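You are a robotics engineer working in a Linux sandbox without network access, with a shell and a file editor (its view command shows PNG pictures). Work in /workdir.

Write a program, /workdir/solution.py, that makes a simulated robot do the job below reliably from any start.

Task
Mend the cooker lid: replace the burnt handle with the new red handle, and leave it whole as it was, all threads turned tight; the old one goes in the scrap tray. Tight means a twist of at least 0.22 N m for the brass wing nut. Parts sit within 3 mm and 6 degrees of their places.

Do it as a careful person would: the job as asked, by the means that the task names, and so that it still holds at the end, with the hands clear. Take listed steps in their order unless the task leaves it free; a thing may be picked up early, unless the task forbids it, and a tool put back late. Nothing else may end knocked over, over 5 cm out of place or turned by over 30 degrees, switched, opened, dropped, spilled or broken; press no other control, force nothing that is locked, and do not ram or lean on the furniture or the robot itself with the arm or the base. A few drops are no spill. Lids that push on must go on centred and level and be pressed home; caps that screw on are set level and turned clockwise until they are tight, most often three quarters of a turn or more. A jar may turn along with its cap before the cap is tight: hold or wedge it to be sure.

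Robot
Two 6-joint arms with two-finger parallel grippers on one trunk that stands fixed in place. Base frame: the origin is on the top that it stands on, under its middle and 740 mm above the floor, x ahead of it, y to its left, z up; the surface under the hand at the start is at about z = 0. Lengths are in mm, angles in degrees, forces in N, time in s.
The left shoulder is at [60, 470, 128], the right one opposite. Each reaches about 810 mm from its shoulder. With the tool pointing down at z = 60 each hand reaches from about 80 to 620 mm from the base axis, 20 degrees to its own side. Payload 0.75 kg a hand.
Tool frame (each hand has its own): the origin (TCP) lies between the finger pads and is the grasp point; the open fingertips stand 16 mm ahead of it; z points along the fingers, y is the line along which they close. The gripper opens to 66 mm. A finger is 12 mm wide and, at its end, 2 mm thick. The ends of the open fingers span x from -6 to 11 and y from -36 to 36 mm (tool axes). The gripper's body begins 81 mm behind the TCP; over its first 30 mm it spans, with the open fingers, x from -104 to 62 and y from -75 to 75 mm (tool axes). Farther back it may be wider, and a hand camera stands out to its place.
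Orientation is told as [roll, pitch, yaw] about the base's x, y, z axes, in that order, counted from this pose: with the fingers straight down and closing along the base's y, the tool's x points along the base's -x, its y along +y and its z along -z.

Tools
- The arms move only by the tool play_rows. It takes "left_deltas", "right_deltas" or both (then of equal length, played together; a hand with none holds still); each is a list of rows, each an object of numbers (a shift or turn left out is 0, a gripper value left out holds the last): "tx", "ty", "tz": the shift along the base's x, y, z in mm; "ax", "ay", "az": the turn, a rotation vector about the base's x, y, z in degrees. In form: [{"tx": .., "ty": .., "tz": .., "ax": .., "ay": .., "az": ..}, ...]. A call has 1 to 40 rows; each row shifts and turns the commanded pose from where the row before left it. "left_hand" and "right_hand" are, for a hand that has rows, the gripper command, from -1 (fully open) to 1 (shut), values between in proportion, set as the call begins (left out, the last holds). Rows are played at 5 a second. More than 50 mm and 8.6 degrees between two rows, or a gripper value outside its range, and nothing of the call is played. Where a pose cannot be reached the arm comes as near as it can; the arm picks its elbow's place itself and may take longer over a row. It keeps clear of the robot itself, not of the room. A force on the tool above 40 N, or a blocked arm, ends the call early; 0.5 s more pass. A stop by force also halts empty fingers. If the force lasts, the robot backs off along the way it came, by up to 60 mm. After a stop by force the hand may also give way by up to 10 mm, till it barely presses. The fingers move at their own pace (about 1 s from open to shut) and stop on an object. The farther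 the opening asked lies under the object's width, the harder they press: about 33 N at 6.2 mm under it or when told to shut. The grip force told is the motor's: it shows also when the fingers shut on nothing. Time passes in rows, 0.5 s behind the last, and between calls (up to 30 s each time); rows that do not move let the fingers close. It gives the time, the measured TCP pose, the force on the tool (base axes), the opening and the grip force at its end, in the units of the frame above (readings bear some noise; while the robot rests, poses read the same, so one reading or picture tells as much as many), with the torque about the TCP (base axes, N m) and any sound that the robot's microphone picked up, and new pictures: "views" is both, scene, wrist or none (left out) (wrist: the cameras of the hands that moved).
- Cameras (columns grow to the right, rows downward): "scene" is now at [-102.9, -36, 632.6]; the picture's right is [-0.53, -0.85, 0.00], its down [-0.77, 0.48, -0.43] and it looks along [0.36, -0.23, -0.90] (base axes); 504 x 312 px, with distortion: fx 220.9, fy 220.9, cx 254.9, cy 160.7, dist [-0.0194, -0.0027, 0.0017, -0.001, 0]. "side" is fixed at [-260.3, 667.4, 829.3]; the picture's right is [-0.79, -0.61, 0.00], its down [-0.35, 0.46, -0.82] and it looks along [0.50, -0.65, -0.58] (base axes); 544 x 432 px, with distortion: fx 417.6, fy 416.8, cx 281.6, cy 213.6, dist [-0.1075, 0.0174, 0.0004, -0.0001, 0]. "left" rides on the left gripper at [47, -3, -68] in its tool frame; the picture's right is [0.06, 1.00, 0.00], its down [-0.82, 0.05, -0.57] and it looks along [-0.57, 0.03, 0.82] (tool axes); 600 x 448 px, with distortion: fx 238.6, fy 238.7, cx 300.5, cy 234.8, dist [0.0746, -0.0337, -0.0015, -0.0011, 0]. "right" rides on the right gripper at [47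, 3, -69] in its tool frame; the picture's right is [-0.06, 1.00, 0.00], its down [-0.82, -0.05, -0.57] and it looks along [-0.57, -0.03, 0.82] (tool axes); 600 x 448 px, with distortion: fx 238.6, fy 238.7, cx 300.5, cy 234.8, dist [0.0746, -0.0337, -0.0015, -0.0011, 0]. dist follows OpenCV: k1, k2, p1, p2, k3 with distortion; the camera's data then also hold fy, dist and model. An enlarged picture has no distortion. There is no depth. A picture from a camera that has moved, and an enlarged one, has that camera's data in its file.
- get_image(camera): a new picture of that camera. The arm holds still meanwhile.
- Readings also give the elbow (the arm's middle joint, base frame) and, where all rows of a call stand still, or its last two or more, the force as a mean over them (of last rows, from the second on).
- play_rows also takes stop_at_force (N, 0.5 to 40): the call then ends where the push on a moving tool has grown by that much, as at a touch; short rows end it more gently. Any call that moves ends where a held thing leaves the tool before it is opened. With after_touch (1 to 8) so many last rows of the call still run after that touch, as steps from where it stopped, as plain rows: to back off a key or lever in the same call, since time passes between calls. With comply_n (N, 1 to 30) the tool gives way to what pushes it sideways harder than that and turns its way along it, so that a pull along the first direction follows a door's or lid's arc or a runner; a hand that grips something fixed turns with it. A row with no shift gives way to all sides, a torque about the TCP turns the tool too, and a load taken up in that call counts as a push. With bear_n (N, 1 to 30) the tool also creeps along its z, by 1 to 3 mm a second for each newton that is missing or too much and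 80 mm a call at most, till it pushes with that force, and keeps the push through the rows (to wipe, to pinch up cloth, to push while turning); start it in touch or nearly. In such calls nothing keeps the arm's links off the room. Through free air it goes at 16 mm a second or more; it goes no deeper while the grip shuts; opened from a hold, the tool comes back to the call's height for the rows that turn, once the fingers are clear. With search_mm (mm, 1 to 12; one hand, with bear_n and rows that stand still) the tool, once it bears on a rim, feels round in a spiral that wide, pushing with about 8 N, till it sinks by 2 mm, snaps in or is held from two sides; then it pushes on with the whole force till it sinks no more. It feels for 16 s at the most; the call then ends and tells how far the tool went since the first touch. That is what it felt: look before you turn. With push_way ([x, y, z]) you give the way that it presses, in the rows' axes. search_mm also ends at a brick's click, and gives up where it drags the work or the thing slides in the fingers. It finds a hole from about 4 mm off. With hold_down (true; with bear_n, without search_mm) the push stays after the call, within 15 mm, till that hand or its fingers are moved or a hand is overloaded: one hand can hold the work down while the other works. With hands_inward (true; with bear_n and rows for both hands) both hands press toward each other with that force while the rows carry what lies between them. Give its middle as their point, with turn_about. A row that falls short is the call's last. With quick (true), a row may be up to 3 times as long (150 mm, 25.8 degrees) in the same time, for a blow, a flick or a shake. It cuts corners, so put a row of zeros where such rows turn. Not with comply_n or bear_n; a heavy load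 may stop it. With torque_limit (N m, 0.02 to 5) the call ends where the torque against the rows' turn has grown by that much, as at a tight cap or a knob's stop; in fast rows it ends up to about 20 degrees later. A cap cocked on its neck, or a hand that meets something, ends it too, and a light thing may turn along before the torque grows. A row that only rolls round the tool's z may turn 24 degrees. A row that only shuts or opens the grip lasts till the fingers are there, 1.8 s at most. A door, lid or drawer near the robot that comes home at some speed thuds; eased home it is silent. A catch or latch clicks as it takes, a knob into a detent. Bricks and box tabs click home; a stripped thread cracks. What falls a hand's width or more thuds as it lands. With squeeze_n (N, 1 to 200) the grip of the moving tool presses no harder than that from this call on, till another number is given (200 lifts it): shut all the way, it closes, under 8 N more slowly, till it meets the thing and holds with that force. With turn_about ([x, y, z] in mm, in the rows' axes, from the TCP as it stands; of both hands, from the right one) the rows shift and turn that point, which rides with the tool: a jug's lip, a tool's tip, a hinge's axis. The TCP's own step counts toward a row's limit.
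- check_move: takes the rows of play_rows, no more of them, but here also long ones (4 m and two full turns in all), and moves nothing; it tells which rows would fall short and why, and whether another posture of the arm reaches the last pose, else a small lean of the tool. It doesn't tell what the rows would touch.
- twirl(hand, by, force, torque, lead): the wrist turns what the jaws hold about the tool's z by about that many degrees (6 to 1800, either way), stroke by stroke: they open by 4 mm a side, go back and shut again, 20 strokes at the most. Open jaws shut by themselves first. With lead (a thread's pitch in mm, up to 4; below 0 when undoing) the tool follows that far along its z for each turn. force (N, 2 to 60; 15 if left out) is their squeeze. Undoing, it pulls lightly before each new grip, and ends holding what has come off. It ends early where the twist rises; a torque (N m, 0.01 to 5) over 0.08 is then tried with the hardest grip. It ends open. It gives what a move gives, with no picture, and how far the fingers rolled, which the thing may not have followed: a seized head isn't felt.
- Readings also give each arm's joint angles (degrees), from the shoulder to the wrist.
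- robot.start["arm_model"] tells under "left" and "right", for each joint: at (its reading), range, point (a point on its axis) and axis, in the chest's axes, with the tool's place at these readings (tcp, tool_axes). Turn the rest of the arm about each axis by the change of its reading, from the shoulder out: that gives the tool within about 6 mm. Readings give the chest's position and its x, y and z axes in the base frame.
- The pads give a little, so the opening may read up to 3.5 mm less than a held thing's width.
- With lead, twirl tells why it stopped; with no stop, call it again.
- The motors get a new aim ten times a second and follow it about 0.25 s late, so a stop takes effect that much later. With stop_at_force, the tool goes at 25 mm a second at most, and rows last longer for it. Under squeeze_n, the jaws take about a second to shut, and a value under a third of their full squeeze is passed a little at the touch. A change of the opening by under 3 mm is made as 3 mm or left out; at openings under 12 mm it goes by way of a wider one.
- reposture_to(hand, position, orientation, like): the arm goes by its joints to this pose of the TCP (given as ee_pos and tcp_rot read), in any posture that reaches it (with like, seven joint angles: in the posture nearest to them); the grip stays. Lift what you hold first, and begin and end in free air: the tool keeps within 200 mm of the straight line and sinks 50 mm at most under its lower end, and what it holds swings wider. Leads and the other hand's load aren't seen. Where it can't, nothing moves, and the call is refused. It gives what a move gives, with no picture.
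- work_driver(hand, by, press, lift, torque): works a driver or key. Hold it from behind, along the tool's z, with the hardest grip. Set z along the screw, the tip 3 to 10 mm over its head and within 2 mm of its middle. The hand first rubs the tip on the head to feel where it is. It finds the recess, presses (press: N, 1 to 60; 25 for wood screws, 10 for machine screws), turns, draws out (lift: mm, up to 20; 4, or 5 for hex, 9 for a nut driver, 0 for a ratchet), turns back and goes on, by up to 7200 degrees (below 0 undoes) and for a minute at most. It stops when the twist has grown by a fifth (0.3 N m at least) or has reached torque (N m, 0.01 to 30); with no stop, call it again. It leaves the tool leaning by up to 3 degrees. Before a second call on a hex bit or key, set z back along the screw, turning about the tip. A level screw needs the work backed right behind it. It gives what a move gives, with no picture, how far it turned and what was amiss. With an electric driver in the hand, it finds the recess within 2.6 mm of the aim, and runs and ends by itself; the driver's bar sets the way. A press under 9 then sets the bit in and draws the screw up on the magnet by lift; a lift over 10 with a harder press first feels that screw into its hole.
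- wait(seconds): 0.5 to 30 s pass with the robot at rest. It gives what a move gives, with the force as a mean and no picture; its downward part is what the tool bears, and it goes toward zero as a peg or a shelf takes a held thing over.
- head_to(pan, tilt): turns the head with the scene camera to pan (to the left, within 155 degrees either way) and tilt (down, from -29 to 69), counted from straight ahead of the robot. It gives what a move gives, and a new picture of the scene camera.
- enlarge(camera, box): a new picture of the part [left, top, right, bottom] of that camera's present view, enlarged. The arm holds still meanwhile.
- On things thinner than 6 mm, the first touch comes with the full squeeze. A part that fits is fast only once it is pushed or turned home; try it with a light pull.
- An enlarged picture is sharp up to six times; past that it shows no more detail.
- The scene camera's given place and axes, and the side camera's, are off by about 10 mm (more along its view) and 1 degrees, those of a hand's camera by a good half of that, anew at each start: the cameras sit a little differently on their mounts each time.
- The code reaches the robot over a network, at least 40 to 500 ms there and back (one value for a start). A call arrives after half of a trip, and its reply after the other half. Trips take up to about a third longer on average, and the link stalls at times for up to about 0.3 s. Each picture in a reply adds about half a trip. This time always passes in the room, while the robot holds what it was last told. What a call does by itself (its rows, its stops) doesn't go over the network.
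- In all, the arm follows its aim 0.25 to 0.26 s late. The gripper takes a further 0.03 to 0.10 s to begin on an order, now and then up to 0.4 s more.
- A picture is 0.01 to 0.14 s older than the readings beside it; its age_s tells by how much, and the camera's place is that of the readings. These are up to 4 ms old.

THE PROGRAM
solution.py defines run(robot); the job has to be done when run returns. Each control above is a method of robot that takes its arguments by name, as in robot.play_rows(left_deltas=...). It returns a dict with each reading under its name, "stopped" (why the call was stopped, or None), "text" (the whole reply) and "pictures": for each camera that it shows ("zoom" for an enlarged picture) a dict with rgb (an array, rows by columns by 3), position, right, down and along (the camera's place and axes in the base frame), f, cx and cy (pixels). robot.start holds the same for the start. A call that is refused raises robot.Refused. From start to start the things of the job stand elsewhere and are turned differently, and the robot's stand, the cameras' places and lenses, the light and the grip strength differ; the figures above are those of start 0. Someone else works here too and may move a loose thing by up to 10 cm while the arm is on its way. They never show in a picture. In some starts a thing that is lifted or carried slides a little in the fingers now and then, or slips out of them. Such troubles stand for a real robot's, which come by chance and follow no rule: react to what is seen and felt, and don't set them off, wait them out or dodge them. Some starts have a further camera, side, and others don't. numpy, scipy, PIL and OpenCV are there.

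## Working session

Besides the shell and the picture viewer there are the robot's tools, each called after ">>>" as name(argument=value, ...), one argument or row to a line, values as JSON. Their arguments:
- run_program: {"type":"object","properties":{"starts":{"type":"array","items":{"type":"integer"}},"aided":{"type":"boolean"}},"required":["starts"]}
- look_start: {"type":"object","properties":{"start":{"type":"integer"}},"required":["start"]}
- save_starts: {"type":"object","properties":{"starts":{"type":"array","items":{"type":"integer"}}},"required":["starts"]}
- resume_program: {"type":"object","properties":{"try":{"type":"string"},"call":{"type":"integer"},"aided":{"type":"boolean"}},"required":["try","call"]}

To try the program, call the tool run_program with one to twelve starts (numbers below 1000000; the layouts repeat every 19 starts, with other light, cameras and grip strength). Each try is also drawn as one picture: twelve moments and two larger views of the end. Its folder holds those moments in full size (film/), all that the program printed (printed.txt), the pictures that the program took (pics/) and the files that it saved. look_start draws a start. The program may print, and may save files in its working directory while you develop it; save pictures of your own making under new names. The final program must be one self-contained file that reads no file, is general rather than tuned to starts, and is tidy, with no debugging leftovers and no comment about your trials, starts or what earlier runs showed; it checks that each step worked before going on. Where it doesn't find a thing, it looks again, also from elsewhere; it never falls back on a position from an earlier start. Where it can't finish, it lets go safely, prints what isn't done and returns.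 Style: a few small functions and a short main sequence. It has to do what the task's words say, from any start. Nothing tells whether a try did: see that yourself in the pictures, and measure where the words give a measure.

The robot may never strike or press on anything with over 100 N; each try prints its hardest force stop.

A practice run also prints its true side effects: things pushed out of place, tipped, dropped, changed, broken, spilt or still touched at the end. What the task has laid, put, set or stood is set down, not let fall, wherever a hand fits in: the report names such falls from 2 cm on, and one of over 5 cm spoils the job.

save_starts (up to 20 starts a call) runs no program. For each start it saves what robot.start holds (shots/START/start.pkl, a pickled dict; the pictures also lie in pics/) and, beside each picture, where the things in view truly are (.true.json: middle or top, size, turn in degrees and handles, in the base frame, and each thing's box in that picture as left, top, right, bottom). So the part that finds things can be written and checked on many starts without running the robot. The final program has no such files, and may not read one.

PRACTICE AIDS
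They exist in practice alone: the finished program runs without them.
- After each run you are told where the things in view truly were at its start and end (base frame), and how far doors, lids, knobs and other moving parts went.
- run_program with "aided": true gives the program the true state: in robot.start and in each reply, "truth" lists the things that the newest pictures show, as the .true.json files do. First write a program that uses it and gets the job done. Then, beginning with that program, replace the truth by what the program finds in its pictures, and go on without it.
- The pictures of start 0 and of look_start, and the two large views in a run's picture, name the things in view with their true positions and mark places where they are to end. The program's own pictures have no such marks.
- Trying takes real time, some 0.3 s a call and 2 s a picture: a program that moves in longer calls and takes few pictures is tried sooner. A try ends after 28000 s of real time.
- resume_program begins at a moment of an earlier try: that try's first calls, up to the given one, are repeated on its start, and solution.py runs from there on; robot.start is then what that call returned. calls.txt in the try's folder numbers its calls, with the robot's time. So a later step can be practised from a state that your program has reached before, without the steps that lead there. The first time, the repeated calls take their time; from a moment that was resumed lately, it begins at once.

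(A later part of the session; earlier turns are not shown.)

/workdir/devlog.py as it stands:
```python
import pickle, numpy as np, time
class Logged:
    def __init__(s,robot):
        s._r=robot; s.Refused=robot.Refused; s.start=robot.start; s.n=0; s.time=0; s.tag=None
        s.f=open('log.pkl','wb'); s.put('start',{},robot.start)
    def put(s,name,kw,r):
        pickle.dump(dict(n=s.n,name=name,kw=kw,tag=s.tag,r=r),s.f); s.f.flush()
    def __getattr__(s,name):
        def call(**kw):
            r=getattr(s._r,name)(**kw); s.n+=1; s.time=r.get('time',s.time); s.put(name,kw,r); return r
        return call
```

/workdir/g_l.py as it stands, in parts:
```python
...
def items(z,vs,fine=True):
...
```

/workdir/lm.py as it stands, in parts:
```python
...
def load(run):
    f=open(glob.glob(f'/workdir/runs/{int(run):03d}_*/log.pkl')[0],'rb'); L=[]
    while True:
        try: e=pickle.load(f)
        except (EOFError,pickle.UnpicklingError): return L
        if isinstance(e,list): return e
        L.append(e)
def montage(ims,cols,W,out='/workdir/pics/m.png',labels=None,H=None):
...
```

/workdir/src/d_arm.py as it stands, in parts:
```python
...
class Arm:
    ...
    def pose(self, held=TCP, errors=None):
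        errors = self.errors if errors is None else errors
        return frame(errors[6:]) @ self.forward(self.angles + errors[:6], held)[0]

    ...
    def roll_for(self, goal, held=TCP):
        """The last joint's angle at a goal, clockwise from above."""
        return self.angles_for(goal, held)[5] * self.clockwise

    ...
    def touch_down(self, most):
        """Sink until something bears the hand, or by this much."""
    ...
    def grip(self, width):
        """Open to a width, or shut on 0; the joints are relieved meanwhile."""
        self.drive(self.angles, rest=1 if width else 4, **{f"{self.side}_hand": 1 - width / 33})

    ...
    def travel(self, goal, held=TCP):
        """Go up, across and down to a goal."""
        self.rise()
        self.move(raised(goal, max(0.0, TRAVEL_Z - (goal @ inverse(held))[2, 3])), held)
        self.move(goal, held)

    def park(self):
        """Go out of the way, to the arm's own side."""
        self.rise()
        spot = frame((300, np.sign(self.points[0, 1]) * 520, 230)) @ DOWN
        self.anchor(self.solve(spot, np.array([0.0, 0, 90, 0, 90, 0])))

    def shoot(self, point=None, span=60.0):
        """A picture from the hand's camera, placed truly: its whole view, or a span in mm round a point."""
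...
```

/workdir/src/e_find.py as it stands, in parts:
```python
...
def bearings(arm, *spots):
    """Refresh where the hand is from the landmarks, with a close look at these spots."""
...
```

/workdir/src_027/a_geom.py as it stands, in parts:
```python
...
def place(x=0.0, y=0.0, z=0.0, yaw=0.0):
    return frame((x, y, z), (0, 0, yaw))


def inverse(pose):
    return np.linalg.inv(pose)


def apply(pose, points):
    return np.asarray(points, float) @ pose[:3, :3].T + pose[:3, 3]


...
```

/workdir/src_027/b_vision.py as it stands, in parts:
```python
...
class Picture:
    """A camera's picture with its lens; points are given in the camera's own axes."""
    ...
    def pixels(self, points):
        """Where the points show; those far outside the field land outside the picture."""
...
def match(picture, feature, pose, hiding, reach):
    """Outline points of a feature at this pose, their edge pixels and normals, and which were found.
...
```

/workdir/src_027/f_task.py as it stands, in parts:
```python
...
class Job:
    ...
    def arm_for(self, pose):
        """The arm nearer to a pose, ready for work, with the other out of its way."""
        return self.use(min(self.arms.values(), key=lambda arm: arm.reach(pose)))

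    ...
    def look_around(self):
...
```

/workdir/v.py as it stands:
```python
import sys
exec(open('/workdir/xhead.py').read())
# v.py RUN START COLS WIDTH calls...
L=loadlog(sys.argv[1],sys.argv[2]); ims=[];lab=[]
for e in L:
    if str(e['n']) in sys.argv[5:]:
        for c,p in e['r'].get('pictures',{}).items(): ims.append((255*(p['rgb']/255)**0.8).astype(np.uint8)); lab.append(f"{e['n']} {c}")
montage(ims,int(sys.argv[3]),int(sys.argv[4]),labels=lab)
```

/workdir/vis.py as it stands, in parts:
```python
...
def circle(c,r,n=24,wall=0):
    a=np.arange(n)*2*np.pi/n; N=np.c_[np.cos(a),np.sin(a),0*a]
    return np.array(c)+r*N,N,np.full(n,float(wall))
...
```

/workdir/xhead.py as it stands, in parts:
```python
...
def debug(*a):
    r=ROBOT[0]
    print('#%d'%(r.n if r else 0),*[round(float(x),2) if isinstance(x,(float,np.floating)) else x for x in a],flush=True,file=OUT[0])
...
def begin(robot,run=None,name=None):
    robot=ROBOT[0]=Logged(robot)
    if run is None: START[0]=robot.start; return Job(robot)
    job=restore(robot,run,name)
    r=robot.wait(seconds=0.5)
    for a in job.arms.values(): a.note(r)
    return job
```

>>> run_program(
  starts=[20,21,22,23,24,25,27,28,29,30,31,32],
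  aided=true,
)

```text
start 20: the program ran to its end; ended at 210 s after 112 calls; force stops 0; side effects: none; picture: runs/031_start20/film.png
truly, at the start (base frame, mm): red handle middle [135.0, -194.0, 8.0], turned -180.0 degrees; brass wing nut middle [350.0, -75.0, 76.0], turned -90.0 degrees; brass wing nut middle [350.0, -135.0, 76.0], turned -90.0 degrees; burnt handle middle [350.0, -152.0, 58.0], turned -90.0 degrees; scrap top [349.0, -359.0, 4.0], turned -16.0 degrees; scrap tray middle [349.0, -359.0, 15.0], turned -16.0 degrees
truly, at the end (base frame, mm): red handle middle [135.0, -194.0, 8.0], turned -180.0 degrees; brass wing nut middle [350.0, -75.0, 80.0], turned -72.0 degrees; brass wing nut middle [350.0, -135.0, 76.0], turned -90.0 degrees; burnt handle middle [350.0, -152.0, 58.0], turned -90.0 degrees; scrap top [349.0, -359.0, 4.0], turned -16.0 degrees; scrap tray middle [349.0, -359.0, 15.0], turned -16.0 degrees; leaflet middle [643.0, 40.0, 133.0], turned -75.0 degrees
trouble the inner wing nut is not where it should be call 111

start 21: the program ran to its end; ended at 1361 s after 778 calls; force stops 0; side effects: none; picture: runs/031_start21/film.png
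truly, at the start (base frame, mm): red handle middle [104.0, -109.0, 8.0], turned 108.0 degrees; brass wing nut middle [350.0, 75.0, 76.0], turned -90.0 degrees; brass wing nut middle [350.0, 15.0, 76.0], turned -90.0 degrees; burnt handle middle [350.0, -2.0, 58.0], turned -90.0 degrees; scrap top [342.0, -209.0, 4.0], turned 120.0 degrees; scrap tray middle [342.0, -209.0, 15.0], turned 120.0 degrees; leaflet middle [632.0, 60.0, 133.0], turned -96.0 degrees
truly, at the end (base frame, mm): red handle middle [350.0, -3.0, 58.0], turned -90.0 degrees; brass wing nut middle [350.0, 75.0, 76.0], turned 75.0 degrees; brass wing nut middle [350.0, 15.0, 76.0], turned 77.0 degrees; burnt handle middle [341.0, -209.0, 12.0], turned -60.0 degrees; scrap top [342.0, -209.0, 4.0], turned 120.0 degrees; scrap tray middle [342.0, -209.0, 15.0], turned 120.0 degrees

start 22: the program ran to its end; ended at 1574 s after 745 calls; force stops 0; side effects: none; picture: runs/031_start22/film.png
truly, at the start (base frame, mm): red handle middle [74.0, -169.0, 8.0], turned -38.0 degrees; brass wing nut middle [250.0, 25.0, 76.0], turned -90.0 degrees; brass wing nut middle [250.0, -35.0, 76.0], turned -90.0 degrees; burnt handle middle [250.0, -52.0, 58.0], turned -90.0 degrees; scrap top [340.0, -245.0, 4.0], turned 78.0 degrees; scrap tray middle [340.0, -245.0, 15.0], turned 78.0 degrees; leaflet middle [523.0, 151.0, 133.0], turned -90.0 degrees
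truly, at the end (base frame, mm): red handle middle [250.0, -53.0, 58.0], turned -90.0 degrees; brass wing nut middle [250.0, 25.0, 76.0], turned 76.0 degrees; brass wing nut middle [250.0, -35.0, 76.0], turned -156.0 degrees; burnt handle middle [343.0, -249.0, 12.0], turned -101.0 degrees; scrap top [340.0, -245.0, 4.0], turned 78.0 degrees; scrap tray middle [340.0, -245.0, 15.0], turned 78.0 degrees

start 23: the program ran to its end; ended at 1363 s after 739 calls; force stops 0; side effects: none; picture: runs/031_start23/film.png
truly, at the start (base frame, mm): red handle middle [46.0, -197.0, 8.0], turned -133.0 degrees; brass wing nut middle [300.0, 125.0, 76.0], turned -90.0 degrees; brass wing nut middle [300.0, 65.0, 76.0], turned -90.0 degrees; burnt handle middle [300.0, 48.0, 58.0], turned -90.0 degrees; scrap top [345.0, -180.0, 4.0], turned -85.0 degrees; scrap tray middle [345.0, -180.0, 15.0], turned -85.0 degrees; leaflet middle [546.0, 61.0, 133.0], turned -91.0 degrees
truly, at the end (base frame, mm): red handle middle [301.0, 48.0, 58.0], turned -90.0 degrees; brass wing nut middle [300.0, 125.0, 76.0], turned 95.0 degrees; brass wing nut middle [300.0, 65.0, 76.0], turned 90.0 degrees; burnt handle middle [350.0, -184.0, 12.0], turned -86.0 degrees; scrap top [345.0, -180.0, 4.0], turned -85.0 degrees; scrap tray middle [345.0, -180.0, 15.0], turned -85.0 degrees

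start 24: the program ran to its end; ended at 1310 s after 745 calls; force stops 0; side effects: none; picture: runs/031_start24/film.png
truly, at the start (base frame, mm): red handle middle [143.0, -200.0, 8.0], turned -58.0 degrees; brass wing nut middle [300.0, 25.0, 76.0], turned -90.0 degrees; brass wing nut middle [300.0, -35.0, 76.0], turned -90.0 degrees; burnt handle middle [300.0, -52.0, 58.0], turned -90.0 degrees; scrap top [411.0, -313.0, 4.0], turned -112.0 degrees; scrap tray middle [411.0, -313.0, 15.0], turned -112.0 degrees; leaflet middle [584.0, 225.0, 133.0], turned -90.0 degrees
truly, at the end (base frame, mm): red handle middle [300.0, -52.0, 58.0], turned -90.0 degrees; brass wing nut middle [300.0, 25.0, 76.0], turned -89.0 degrees; brass wing nut middle [300.0, -35.0, 76.0], turned -167.0 degrees; burnt handle middle [412.0, -315.0, 12.0], turned -112.0 degrees; scrap top [411.0, -313.0, 4.0], turned -112.0 degrees; scrap tray middle [411.0, -313.0, 15.0], turned -112.0 degrees; leaflet middle [584.0, 225.0, 133.0], turned -90.0 degrees

start 25: the program ran to its end; ended at 1207 s after 740 calls; force stops 0; side effects: none; picture: runs/031_start25/film.png
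truly, at the start (base frame, mm): red handle middle [177.0, -31.0, 8.0], turned -133.0 degrees; brass wing nut middle [250.0, 175.0, 76.0], turned -90.0 degrees; brass wing nut middle [250.0, 115.0, 76.0], turned -90.0 degrees; burnt handle middle [250.0, 98.0, 58.0], turned -90.0 degrees; scrap top [150.0, -213.0, 4.0], turned -161.0 degrees; leaflet middle [504.0, 158.0, 133.0], turned -84.0 degrees; scrap tray middle [150.0, -213.0, 15.0], turned -161.0 degrees
truly, at the end (base frame, mm): red handle middle [250.0, 97.0, 58.0], turned -90.0 degrees; brass wing nut middle [250.0, 175.0, 76.0], turned 89.0 degrees; brass wing nut middle [250.0, 115.0, 76.0], turned 67.0 degrees; burnt handle middle [155.0, -218.0, 12.0], turned -162.0 degrees; scrap top [150.0, -213.0, 4.0], turned -161.0 degrees; scrap tray middle [150.0, -213.0, 15.0], turned -161.0 degrees; leaflet middle [504.0, 158.0, 133.0], turned -84.0 degrees

start 27: the program ran to its end; ended at 1290 s after 747 calls; force stops 0; side effects: none; picture: runs/031_start27/film.png
truly, at the start (base frame, mm): red handle middle [144.0, -191.0, 8.0], turned -1.0 degrees; brass wing nut middle [300.0, 125.0, 76.0], turned -90.0 degrees; brass wing nut middle [300.0, 65.0, 76.0], turned -90.0 degrees; burnt handle middle [300.0, 48.0, 58.0], turned -90.0 degrees; scrap top [448.0, -193.0, 4.0], turned -74.0 degrees; scrap tray middle [448.0, -193.0, 15.0], turned -74.0 degrees; leaflet middle [618.0, 184.0, 133.0], turned -86.0 degrees
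truly, at the end (base frame, mm): red handle middle [301.0, 49.0, 58.0], turned -89.0 degrees; brass wing nut middle [300.0, 125.0, 76.0], turned 100.0 degrees; brass wing nut middle [300.0, 65.0, 76.0], turned 57.0 degrees; burnt handle middle [447.0, -196.0, 12.0], turned -74.0 degrees; scrap top [448.0, -193.0, 4.0], turned -74.0 degrees; scrap tray middle [448.0, -193.0, 15.0], turned -74.0 degrees

start 28: the program ran to its end; ended at 1257 s after 734 calls; force stops 0; side effects: none; picture: runs/031_start28/film.png
truly, at the start (base frame, mm): red handle middle [100.0, -204.0, 8.0], turned 132.0 degrees; brass wing nut middle [250.0, 25.0, 76.0], turned -90.0 degrees; brass wing nut middle [250.0, -35.0, 76.0], turned -90.0 degrees; burnt handle middle [250.0, -52.0, 58.0], turned -90.0 degrees; scrap top [356.0, -215.0, 4.0], turned -88.0 degrees; scrap tray middle [356.0, -215.0, 15.0], turned -88.0 degrees; leaflet middle [558.0, 171.0, 133.0], turned -97.0 degrees
truly, at the end (base frame, mm): red handle middle [250.0, -53.0, 58.0], turned -90.0 degrees; brass wing nut middle [250.0, 25.0, 76.0], turned 82.0 degrees; brass wing nut middle [250.0, -35.0, 76.0], turned -154.0 degrees; burnt handle middle [354.0, -218.0, 12.0], turned -88.0 degrees; scrap top [356.0, -215.0, 4.0], turned -88.0 degrees; scrap tray middle [356.0, -215.0, 15.0], turned -88.0 degrees

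start 29: the program ran to its end; ended at 873 s after 436 calls; force stops 0; side effects: none; picture: runs/031_start29/film.png
truly, at the start (base frame, mm): red handle middle [153.0, -161.0, 8.0], turned 110.0 degrees; brass wing nut middle [300.0, 75.0, 76.0], turned -90.0 degrees; brass wing nut middle [300.0, 15.0, 76.0], turned -90.0 degrees; burnt handle middle [300.0, -2.0, 58.0], turned -90.0 degrees; scrap top [359.0, -256.0, 4.0], turned -86.0 degrees; leaflet middle [538.0, 41.0, 133.0], turned -90.0 degrees; scrap tray middle [359.0, -256.0, 15.0], turned -86.0 degrees
truly, at the end (base frame, mm): red handle middle [300.0, -2.0, 58.0], turned -90.0 degrees; brass wing nut middle [381.0, 206.0, 24.0], turned -33.0 degrees; brass wing nut middle [222.0, 237.0, 24.0], turned 33.0 degrees; burnt handle middle [362.0, -256.0, 12.0], turned -86.0 degrees; scrap top [359.0, -256.0, 4.0], turned -86.0 degrees; leaflet middle [538.0, 41.0, 133.0], turned -90.0 degrees; scrap tray middle [359.0, -256.0, 15.0], turned -86.0 degrees
trouble the inner wing nut is not where it should be call 435

start 30: the program ran to its end; ended at 1176 s after 757 calls; force stops 0; side effects: none; picture: runs/031_start30/film.png
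truly, at the start (base frame, mm): red handle middle [165.0, -136.0, 8.0], turned 135.0 degrees; brass wing nut middle [350.0, 175.0, 76.0], turned -90.0 degrees; brass wing nut middle [350.0, 115.0, 76.0], turned -90.0 degrees; burnt handle middle [350.0, 98.0, 58.0], turned -90.0 degrees; scrap top [455.0, -165.0, 4.0], turned -63.0 degrees; scrap tray middle [455.0, -165.0, 15.0], turned -63.0 degrees; leaflet middle [636.0, 262.0, 133.0], turned -98.0 degrees
truly, at the end (base frame, mm): red handle middle [351.0, 99.0, 58.0], turned -90.0 degrees; brass wing nut middle [350.0, 175.0, 76.0], turned 110.0 degrees; brass wing nut middle [350.0, 115.0, 76.0], turned 89.0 degrees; burnt handle middle [462.0, -169.0, 12.0], turned -63.0 degrees; scrap top [455.0, -165.0, 4.0], turned -63.0 degrees; leaflet middle [636.0, 262.0, 133.0], turned -98.0 degrees; scrap tray middle [455.0, -165.0, 15.0], turned -63.0 degrees

start 31: the program ran to its end; ended at 639 s after 390 calls; force stops 0; side effects: none; picture: runs/031_start31/film.png
truly, at the start (base frame, mm): red handle middle [105.0, -186.0, 8.0], turned 125.0 degrees; brass wing nut middle [350.0, -25.0, 76.0], turned -90.0 degrees; brass wing nut middle [350.0, -85.0, 76.0], turned -90.0 degrees; burnt handle middle [350.0, -102.0, 58.0], turned -90.0 degrees; scrap top [451.0, -318.0, 4.0], turned -85.0 degrees; scrap tray middle [451.0, -318.0, 15.0], turned -85.0 degrees; leaflet middle [671.0, -49.0, 133.0], turned -86.0 degrees
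truly, at the end (base frame, mm): red handle middle [104.0, -186.0, 8.0], turned 119.0 degrees; brass wing nut middle [272.0, -96.0, 24.0], turned -34.0 degrees; brass wing nut middle [427.0, -95.0, 24.0], turned 34.0 degrees; burnt handle middle [450.0, -318.0, 12.0], turned -85.0 degrees; scrap top [451.0, -318.0, 4.0], turned -85.0 degrees; scrap tray middle [451.0, -318.0, 15.0], turned -85.0 degrees
trouble the red handle is not in the hand as it should be call 389

start 32: the program ran to its end; ended at 1298 s after 760 calls; force stops 0; side effects: none; picture: runs/031_start32/film.png
truly, at the start (base frame, mm): red handle middle [205.0, -239.0, 8.0], turned 5.0 degrees; brass wing nut middle [300.0, 75.0, 76.0], turned -90.0 degrees; brass wing nut middle [300.0, 15.0, 76.0], turned -90.0 degrees; burnt handle middle [300.0, -2.0, 58.0], turned -90.0 degrees; scrap top [439.0, -268.0, 4.0], turned -89.0 degrees; scrap tray middle [439.0, -268.0, 15.0], turned -89.0 degrees; leaflet middle [555.0, 146.0, 133.0], turned -86.0 degrees
truly, at the end (base frame, mm): red handle middle [300.0, -2.0, 58.0], turned -90.0 degrees; brass wing nut middle [300.0, 75.0, 76.0], turned 79.0 degrees; brass wing nut middle [300.0, 15.0, 76.0], turned 91.0 degrees; burnt handle middle [439.0, -269.0, 12.0], turned -89.0 degrees; scrap top [439.0, -268.0, 4.0], turned -89.0 degrees; scrap tray middle [439.0, -268.0, 15.0], turned -89.0 degrees
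```

```bash
cd /workdir; for s in 20 29 31; do echo == $s; tail -18 runs/031_start$s/dbg.txt | cut -c1-220; done
```

```text
== 20
#103 sight inner wing nut 45 hand moved [-0.03 -0.2   0.01] thing [-0.    0.   -0.14 -0.   -0.    7.83] [[21, 158], [32, 44], [0, 0], [0, 0], [0, 0], [7, 11], [0, 0]]
#103 sight inner wing nut -45 hand moved [-0.28 -0.11  0.06] thing [ 0.    0.   -0.08 -0.   -0.   -1.18] [[26, 154], [32, 44], [0, 0], [0, 0], [0, 0], [7, 11], [0, 0]]
#103 sight inner wing nut 68 hand moved [ 0.01 -0.2   0.  ] thing [-0.    0.   -0.17 -0.   -0.    4.53] [[22, 158], [32, 44], [0, 0], [0, 0], [0, 0], [7, 11], [0, 0]]
#103 sight inner wing nut -68 hand moved [-0.27 -0.09  0.07] thing [ 0.    0.   -0.16 -0.    0.    9.  ] [[27, 160], [32, 44], [0, 0], [0, 0], [0, 0], [7, 11], [0, 0]]
#103 sight inner wing nut 90 hand moved [-0.29 -0.05  0.09] thing [ 0.    0.   -0.24 -0.    0.   27.33] [[24, 160], [32, 44], [0, 0], [0, 0], [0, 0], [7, 11], [0, 0]]
#104 settled 1 [-0.53  0.48  1.09 -0.22  0.43  0.07]
#105 gripped inner wing nut 70.47 width 12.9 [-0.06 -0.37 -1.16  0.29 -0.31 -0.08]
#106 stroke 130.75 -49.26 height 70.05 twist -0.06 width 12.9
#111 sight inner wing nut 0 hand moved [-0.02  0.24 -0.11] thing [-0.    0.    0.   -0.   -0.    0.19] [[82, 150], [35, 47], [0, 0], [0, 0], [0, 0], [5, 8], [0, 0]]
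#111 sight inner wing nut 22 hand moved [-0.02  0.24 -0.11] thing [ -0.     0.     0.01  -0.    -0.   -21.81] [[82, 150], [35, 47], [0, 0], [0, 0], [0, 0], [5, 8], [0, 0]]
#111 sight inner wing nut -22 hand moved [-0.03  0.25 -0.11] thing [-0.    0.   -0.01 -0.   -0.   22.2 ] [[81, 150], [35, 47], [0, 0], [0, 0], [0, 0], [5, 8], [0, 0]]
#111 sight inner wing nut 45 hand moved [ 0.09  0.31 -0.09] thing [-0.    0.   -0.2  -0.   -0.    8.64] [[23, 158], [34, 46], [0, 0], [0, 0], [0, 0], [5, 8], [0, 0]]
#111 sight inner wing nut -45 hand moved [-0.21  0.27 -0.1 ] thing [ 0.    0.   -0.16 -0.    0.   -4.77] [[21, 156], [34, 46], [0, 0], [0, 0], [0, 0], [5, 8], [0, 0]]
#111 sight inner wing nut 68 hand moved [ 0.11  0.3  -0.1 ] thing [ -0.     0.    -0.21   0.    -0.   -26.84] [[25, 160], [34, 46], [0, 0], [0, 0], [0, 0], [5, 8], [0, 0]]
#111 sight inner wing nut -68 hand moved [-0.21  0.42 -0.04] thing [ 0.    0.   -0.25 -0.    0.    4.34] [[21, 158], [34, 46], [0, 0], [0, 0], [0, 0], [5, 8], [0, 0]]
#111 sight inner wing nut 90 hand moved [-0.22  0.45 -0.03] thing [ 0.    0.   -0.25 -0.    0.   23.76] [[21, 158], [34, 46], [0, 0], [0, 0], [0, 0], [5, 8], [0, 0]]
#111 TROUBLE the inner wing nut is not where it should be
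#112 truth [([135.0, -194.0, 8.0], -180.0, 0), ([350.0, -75.0, 80.0], -72.0, 0), ([350.0, -135.0, 76.0], -90.0, 0), ([350.0, -152.0, 58.0], -90.0, 0)]
== 29
#417 sank 0.41 -0.2
#418 sank 1.6 2.9
#419 sank 0.08 0.9
#420 sank 0.0 4.3
#424 sight red handle 0 hand moved [-0.03  0.22  0.12] thing [ 0.08 -0.05  0.77  0.65 -0.49 -0.02] [[135, 136], [36, 96], [44, 60], [25, 36], [0, 0], [11, 14], [10, 14], [9, 14]]
#424 seated [-0.43  0.25 -0.09  0.25 -0.2   0.18]
#426 truth [([300.0, -2.0, 58.0], -90.0, 0), ([378.0, 236.0, 24.0], -34.0, 0), ([222.0, 237.0, 24.0], 33.0, 0), ([362.0, -256.0, 12.0], -86.0, 0)]
#426 KEPT 3 call 426 t 853.9
#435 sight inner wing nut 0 hand moved [-0.54 -0.9   0.6 ] thing [0. 0. 0. 0. 0. 0.] [[0, 160], [14, 17], [0, 0], [0, 0], [9, 12], [0, 0], [0, 0]]
#435 sight inner wing nut 22 hand moved [-0.59 -0.88  0.67] thing [ 1.2   3.92  0.   -0.    0.    0.7 ] [[2, 160], [14, 17], [0, 0], [0, 0], [9, 12], [0, 0], [0, 0]]
#435 sight inner wing nut -22 hand moved [-0.54 -0.9   0.6 ] thing [0. 0. 0. 0. 0. 0.] [[0, 160], [14, 17], [0, 0], [0, 0], [9, 12], [0, 0], [0, 0]]
#435 sight inner wing nut 45 hand moved [-0.59 -0.87  0.67] thing [ 0.28 -0.8   0.    0.    0.   -0.14] [[2, 160], [14, 17], [0, 0], [0, 0], [9, 12], [0, 0], [0, 0]]
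#435 sight inner wing nut -45 hand moved [-0.54 -0.89  0.61] thing [0. 0. 0. 0. 0. 0.] [[0, 160], [14, 17], [0, 0], [0, 0], [9, 12], [0, 0], [0, 0]]
#435 sight inner wing nut 68 hand moved [-0.54 -0.9   0.6 ] thing [0. 0. 0. 0. 0. 0.] [[0, 136], [14, 17], [0, 0], [0, 0], [9, 12], [0, 0], [0, 0]]
#435 sight inner wing nut -68 hand moved [-0.54 -0.9   0.61] thing [0. 0. 0. 0. 0. 0.] [[0, 138], [14, 17], [0, 0], [0, 0], [9, 12], [0, 0], [0, 0]]
#435 sight inner wing nut 90 hand moved [-0.54 -0.9   0.61] thing [0. 0. 0. 0. 0. 0.] [[0, 136], [14, 17], [0, 0], [0, 0], [9, 12], [0, 0], [0, 0]]
#435 TROUBLE the inner wing nut is not where it should be
#436 truth [([300.0, -2.0, 58.0], -90.0, 0), ([381.0, 206.0, 24.0], -33.0, 0), ([222.0, 237.0, 24.0], 33.0, 0), ([362.0, -256.0, 12.0], -86.0, 0)]
== 31
#358 sank 0.11 3.4
#359 sank 1.8 2.3
#360 sank 0.8 4.5
#364 sight burnt handle 0 hand moved [-0.15 -1.6   0.84] thing [ 0.04 -2.13 -3.66  0.09 -1.03  0.06] [[152, 161], [20, 21], [0, 0], [0, 0], [0, 0], [0, 0], [14, 14]]
#364 set down burnt handle [ 446.13 -227.96    5.22] -84.22 0.53
#366 truth [([105.0, -186.0, 8.0], 125.0, 0), ([272.0, -96.0, 24.0], -34.0, 0), ([427.0, -95.0, 24.0], 34.0, 0), ([450.0, -318.0, 12.0], -85.0, 0)]
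#366 KEPT 2 call 366 t 607.9
#371 locate red handle 1.0 [ 152.57 -233.34    0.  ] 125.94
#371 grip (75, 0) 0.0
#377 sight red handle 0 hand moved [ 1.28 -2.49 -0.22] thing [-0.09 -1.9  -0.   -0.   -0.   -0.6 ] [[140, 141], [86, 96], [1, 2], [0, 0], [0, 0], [0, 0], [0, 0], [0, 0]]
#378 settled 1 [-0.17  0.64  1.19 -0.43 -0.67 -0.07]
#382 sight red handle 0 hand moved [-0.13  0.42  0.26] thing [-0.02  0.34  0.   -0.   -0.   -0.1 ] [[142, 142], [86, 96], [0, 0], [0, 0], [0, 0], [0, 0], [0, 0], [0, 0]]
#384 settled 2 [ 0.08  0.54  1.61  0.51  0.16 -0.3 ]
#385 gripped red handle -0.0 width 29.5 [ 0.13 -0.24 -1.62 -0.37 -0.18  0.3 ]
#386 stopped stopped in row 11 (right hand): the held thing left the tool; the commanded pose is now the measured one
#389 in hand red handle 0 0.0 [ 0.06 -0.04  0.07  0.04 -0.8  -0.43] [[2, 34], [0, 28], [0, 4], [0, 28]]
#389 TROUBLE the red handle is not in the hand as it should be
#390 truth [([104.0, -186.0, 8.0], 119.0, 0), ([272.0, -96.0, 24.0], -34.0, 0), ([427.0, -95.0, 24.0], 34.0, 0), ([450.0, -318.0, 12.0], -85.0, 0)]
```

```bash
cd /workdir; for s in 21 22 23 24 25 27 28 30 32; do echo == $s; grep -E "on stud|tight|holes|seated|slid" runs/031_start$s/dbg.txt | cut -c1-110; grep -B1 -E "^#[0-9]+ sight.*" runs/031_start$s/dbg.txt >/dev/null; done
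```

```text
== 21
#420 holes [ 1.76 -1.14 24.01 61.76 -1.13 23.61]
#446 holes [ 0.61 -0.52 20.22 60.61 -0.85 20.35]
#457 seated [-0.9  -0.42 -0.07  0.19 -0.12  0.26]
#485 slid [-0.57  0.05 -0.09 -0.16 -0.25  0.01]
#493 on stud [-0.93 -0.84  0.51  0.7   0.69  0.03] 4.8
#615 tight 66.03 66.86 75.33
#644 slid [-0.49  0.09  0.52 -0.65 -0.16  0.03]
#656 on stud [ 0.04 -0.27  0.9   0.86  0.12  0.14] 8.4
#774 tight 66.06 66.81 77.8
== 22
#424 holes [ 0.8  -1.04 18.14 60.78 -0.38 19.55]
#436 seated [-1.12 -0.66 -0.29  0.19  0.07  0.44]
#463 slid [-0.3   0.26  0.49 -0.34 -0.51  5.74]
#473 on stud [-0.   -0.05  0.5   0.94  0.36  0.04] 4.4
#588 tight 66.07 66.92 75.87
#622 slid [ 0.45 -0.03  1.23  0.05 -0.06 -0.36]
#637 on stud [-0.45 -0.94 -0.08 -1.02  0.26  0.26] 6.9
#741 tight 66.07 66.06 23.66
== 23
#426 holes [ 0.53  0.15 15.93 60.53  0.22 16.07]
#438 seated [ 0.22 -0.36 -0.04  0.15  0.05  0.05]
#470 slid [ 0.14  0.05  0.4   0.15 -0.28 -0.07]
#485 on stud [-0.13 -0.06  0.67  0.7   0.57  0.02] 9.0
#588 tight 66.11 66.64 -85.74
#616 slid [ 0.98  0.07  0.02  0.2   0.18 -0.09]
#633 on stud [0.08 0.71 0.64 1.22 0.83 0.06] 6.6
#735 tight 66.09 66.16 -90.28
== 24
#426 holes [ 0.96 -0.32 18.59 60.96 -0.43 19.42]
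#437 seated [ 0.15  0.23  0.1   0.2   0.1  -0.21]
#466 slid [ 0.43  0.15 -0.6  -0.17  0.49 -0.24]
#475 on stud [-0.47 -0.7   0.56  0.44  0.01  0.02] 4.6
#584 tight 66.11 66.96 -89.67
#615 slid [ 0.82 -0.12 -0.23  0.32  0.85  0.46]
#625 on stud [-1.4  -0.65  0.38 -0.85  0.24  0.35] 7.4
#741 tight 66.04 65.82 -168.35
== 25
#431 holes [ 0.75 -1.05 17.62 60.74 -0.91 18.83]
#439 seated [-0.94 -0.99  0.09  0.21 -0.08  0.31]
#467 slid [ 0.83  0.09 -0.16 -0.48  0.27  0.87]
#477 on stud [-0.06 -0.    0.83  0.88  0.5   0.14] 6.6
#582 tight 66.09 66.38 -90.35
#609 slid [-0.09  0.06 -0.13 -0.45 -0.08  0.07]
#619 on stud [-0.15  0.1   0.54  0.85  0.39 -0.13] 6.5
#736 tight 66.03 66.87 67.47
== 27
#430 holes [ 1.   -0.64 16.29 61.   -0.36 17.24]
#446 seated [-0.09  1.16 -0.16  0.09  0.03  0.74]
#473 slid [ 0.26  0.04 -0.39  0.25  0.27  0.37]
#482 on stud [0.01 0.13 0.61 1.14 0.48 0.43] 6.5
#589 tight 66.12 66.78 -79.1
#615 slid [ 0.35 -0.16 -0.39  0.92  0.32 -0.23]
#625 on stud [ 0.28 -0.78  0.9   1.28  0.25  0.01] 4.1
#743 tight 66.0 66.72 58.12
== 28
#422 holes [ 0.87 -0.48 17.52 60.86 -0.49 18.83]
#434 seated [-0.26 -0.72 -0.04  0.26 -0.17  0.26]
#463 slid [-0.56  0.08 -0.27  0.6  -0.4  -0.13]
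#477 on stud [-0.14 -0.18  0.06  0.55  0.27  0.18] 6.2
#576 tight 66.1 66.32 -97.54
#607 slid [ 0.79 -0.06  0.45 -0.04  0.2  -0.67]
#618 on stud [-0.29  0.2   0.64 -0.5  -0.05  0.03] 5.4
#730 tight 66.05 65.94 -153.45
== 30
#443 holes [ 0.48 -0.82 13.09 60.44 -0.47 15.46]
#454 seated [ 0.55  1.34 -0.25  0.2  -0.05  0.47]
#482 slid [-0.06  0.11 -0.13 -0.14 -0.53  0.07]
#494 on stud [-0.19 -0.7   0.86  0.69  0.45 -0.19] 7.6
#597 tight 66.13 66.15 -70.87
#626 slid [-0.38  0.04  0.77  0.35 -0.29 -0.67]
#639 on stud [-0.01 -0.66  0.48  0.23 -0.11  0.09] 4.7
#753 tight 66.07 66.52 88.27
== 32
#447 holes [ 0.65 -0.23 14.84 60.64 -0.27 16.08]
#455 seated [ 0.65  0.34  0.    0.39 -0.55 -0.47]
#485 slid [-0.9   0.03  0.89  0.01 -1.13 10.79]
#494 on stud [ 0.09  0.69  0.13  0.4   0.27 -0.02] 7.8
#596 tight 66.1 66.34 -101.31
#626 slid [  0.3   -0.02   1.01  -0.02  -0.36 -15.31]
#638 on stud [ 0.13  0.07  0.14  0.69  0.53 -0.33] 7.4
#756 tight 66.07 66.07 -89.1
```

```bash
cd /workdir; grep -A14 "^#43[0-9] bearings" runs/031_start30/dbg.txt | cut -c1-150 | tail -24; python3 v.py 31 20 2 750 110 111 
```

```text
#430 bearings: hand moved [ 0.1  -0.03 -0.07  0.03 -0.01 -0.01] [[36, 43], [0, 0], [0, 0], [0, 0], [10, 14], [12, 14]]
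#437 settled 7 [ 0.42  0.19 -0.33  1.2  -0.16 -0.16]
#438 sank 4.99 -1.5
#439 sank 2.92 0.1
#440 sank 4.82 -2.1
#443 in hand red handle 0 26.9 [ 0.07  0.04  0.04  0.27 -0.06 -0.07] [[87, 93], [40, 48], [59, 60], [42, 48]]
#443 holes [ 0.48 -0.82 13.09 60.44 -0.47 15.46]
#444 lowered [ 0.87  1.04 16.13 -0.03 -0.27  0.1 ] -1.2
#445 lowered [ 1.03  1.18  8.61  0.47 -0.18  0.17] 0.8
#446 sank 4.83 -0.5
#447 sank 1.49 0.0
#448 sank 1.31 0.6
#449 sank 0.19 2.3
#450 sank 0.3 4.1
#454 sight red handle 0 hand moved [-0.16  0.18 -0.25] thing [-0.15  0.15 -0.25  0.14 -0.22  0.04] [[149, 153], [45, 96], [35, 80], [26, 36], [0, 0], 
```

View /workdir/pics/m.png

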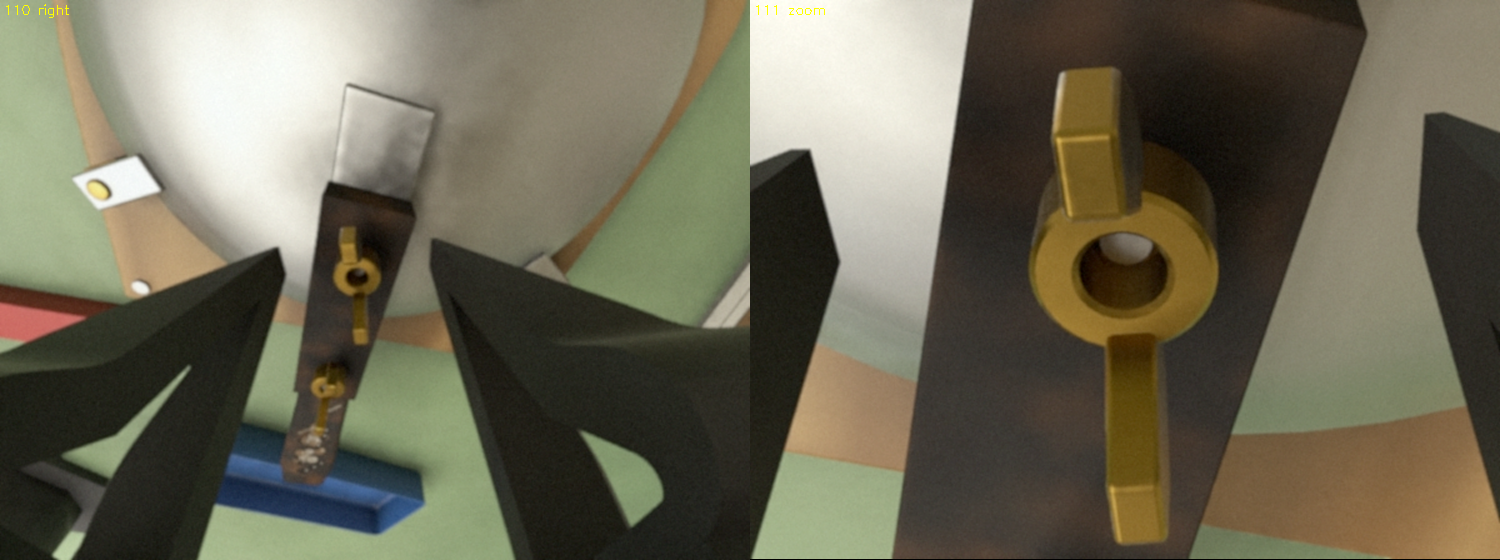

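```bash
cd /workdir; python3 - <<'EOF'
import re,glob,numpy as np,collections
best=collections.defaultdict(list); wrong=[]
for f in sorted(glob.glob('runs/031_*/dbg.txt')+glob.glob('runs/028_*/dbg.txt')):
    G=collections.defaultdict(list)
    for l in open(f):
        m=re.match(r'#(\d+) (sight|in hand) (.*?) (-?\d+) .*?(\[\[.*\]\])',l)
        if not m: continue
        h=np.array(eval(m[5])); nm=m[3].replace('inner ','').replace('outer ','')
        k=len(h) if m[2]=='in hand' else (2 if 'red' in nm else 1)
        G[m[1],m[2],nm].append((h[:k,0].sum()/max(5,h[:k,1].sum()),int(m[4])))
    for (n,a,nm),v in G.items():
        best[a,nm].append(max(v)[0])
        if len(v)==8 and max(v)[0]>0.5: wrong.append(sorted(v)[3][0])
for k,v in best.items(): print(k,len(v),np.round(np.sort(v)[:8],2),np.round(np.percentile(v,[10,50]),2))
print('wrong',np.round(np.percentile(wrong,[50,90,100]),2))
EOF
python3 v.py 31 29 2 750 434 435
```

```text
('sight', 'wing nut') 812 [0.   0.   0.01 0.55 0.57 0.57 0.57 0.58] [0.69 0.74]
('in hand', 'wing nut') 100 [0.64 0.68 0.69 0.71 0.72 0.73 0.74 0.74] [0.75 0.82]
('sight', 'scrap tray') 13 [0.84 0.88 0.93 0.94 0.94 0.95 0.97 0.99] [0.89 0.97]
('sight', 'burnt handle') 39 [0.75 0.8  0.82 0.84 0.85 0.85 0.89 0.9 ] [0.85 0.95]
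('in hand', 'burnt handle') 26 [0.77 0.78 0.79 0.81 0.84 0.84 0.84 0.84] [0.8  0.87]
('sight', 'red handle') 38 [0.7  0.72 0.74 0.75 0.76 0.77 0.77 0.77] [0.76 0.95]
('in hand', 'red handle') 39 [0.02 0.9  0.91 0.92 0.92 0.93 0.93 0.93] [0.92 0.96]
wrong [0.16 0.19 0.68]
```

View /workdir/pics/m.png

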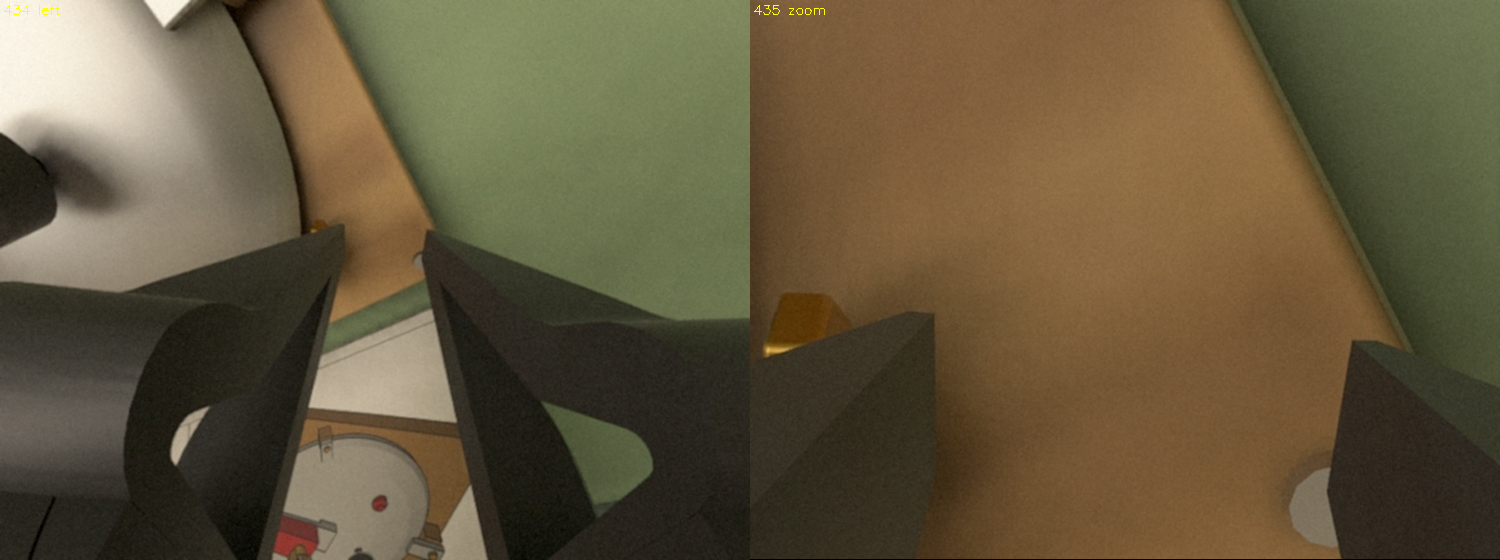

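```bash
cd /workdir; cat > solution.py <<'EOF'
exec(open('/workdir/xhead.py').read())
def run(robot):
    job=begin(robot); robot=job.robot
    job.look_around(); arm=job.arm_for(job.lid.pose); L=job.lid.pose; C=L@place(BOARD.middle[0])
    shots=[]
    for x,y,z,yaw in((0,0,230,90),(-60,60,150,45),(-60,-60,150,135),(0,60,150,0),(60,60,160,0)):
        arm.travel(C@place(x,y,z,yaw)@DOWN); bearings(arm); shots.append(arm.shoot())
    pickle.dump((L,[(p.rgb,p.pose,p.focal,p.centre,p.dist) for p in shots]),open('lid.pkl','wb'))
    arm.grip(0)
    for r,z in((135,14),(108,25),(100,28),(85,33),(65,38),(45,42)):
        g=C@place(yaw=135)@place(r,0,z+16+12,90)@DOWN
        g=min((g,g@place(yaw=180)),key=lambda p:abs(arm.roll_for(p)))
        arm.travel(g); bearings(arm); arm.touch_down(30)
        tip=apply(inverse(C)@arm.pose(),(3.4,0,16)); debug('PROBE',r,np.hypot(*tip[:2]),tip[2])
    arm.park()
EOF
```

```text
(no output)
```

>>> run_program(
  starts=[23],
  aided=true,
)

```text
start 23: the program ran to its end; ended at 168 s after 126 calls; force stops 0; side effects: none; picture: runs/032_start23/film.png
truly, at the start (base frame, mm): red handle middle [46.0, -197.0, 8.0], turned -133.0 degrees; brass wing nut middle [300.0, 125.0, 76.0], turned -90.0 degrees; brass wing nut middle [300.0, 65.0, 76.0], turned -90.0 degrees; burnt handle middle [300.0, 48.0, 58.0], turned -90.0 degrees; scrap top [345.0, -180.0, 4.0], turned -85.0 degrees; scrap tray middle [345.0, -180.0, 15.0], turned -85.0 degrees; leaflet middle [546.0, 61.0, 133.0], turned -91.0 degrees
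truly, at the end (base frame, mm): red handle middle [46.0, -197.0, 8.0], turned -133.0 degrees; brass wing nut middle [300.0, 125.0, 76.0], turned -90.0 degrees; brass wing nut middle [300.0, 65.0, 76.0], turned -90.0 degrees; burnt handle middle [300.0, 48.0, 58.0], turned -90.0 degrees; scrap top [345.0, -180.0, 4.0], turned -85.0 degrees; scrap tray middle [345.0, -180.0, 15.0], turned -85.0 degrees
```

```bash
cd /workdir; d=$(ls -d runs/*_start23 | tail -1); echo $d; grep PROBE $d/dbg.txt; cat > t13.py <<EOF
exec(open('/workdir/xhead.py').read())
L,S=pickle.load(open('$d/lid.pkl','rb')); C=L@place(BOARD.middle[0]); ims=[]
for rgb,pose,f,c,d in S[:4]:
    p=Picture.__new__(Picture); p.rgb,p.pose,p.focal,p.centre,p.dist=rgb,pose,f,c,d
    im=cv2.resize((255*(rgb/255)**0.8).astype(np.uint8),None,fx=1.5,fy=1.5)
    a=np.radians(np.arange(0,360,5))
    for r,z,col in((112,14,(255,0,0)),(112,24,(0,0,255))):
        for q in p.pixels(apply(inverse(pose)@C,np.c_[r*np.cos(a),r*np.sin(a),0*a+z]))*1.5+0.25: cv2.circle(im,(int(q[0]),int(q[1])),1,col,-1)
    ims.append(im)
montage(ims,2,900)
EOF
python3 t13.py
```

```text
runs/032_start23
#63 PROBE 135 135.1 14.28
#82 PROBE 108 108.33 15.07
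#94 PROBE 100 100.23 27.33
#106 PROBE 85 84.17 34.4
#118 PROBE 65 64.65 38.44
#124 PROBE 45 44.86 55.72
```

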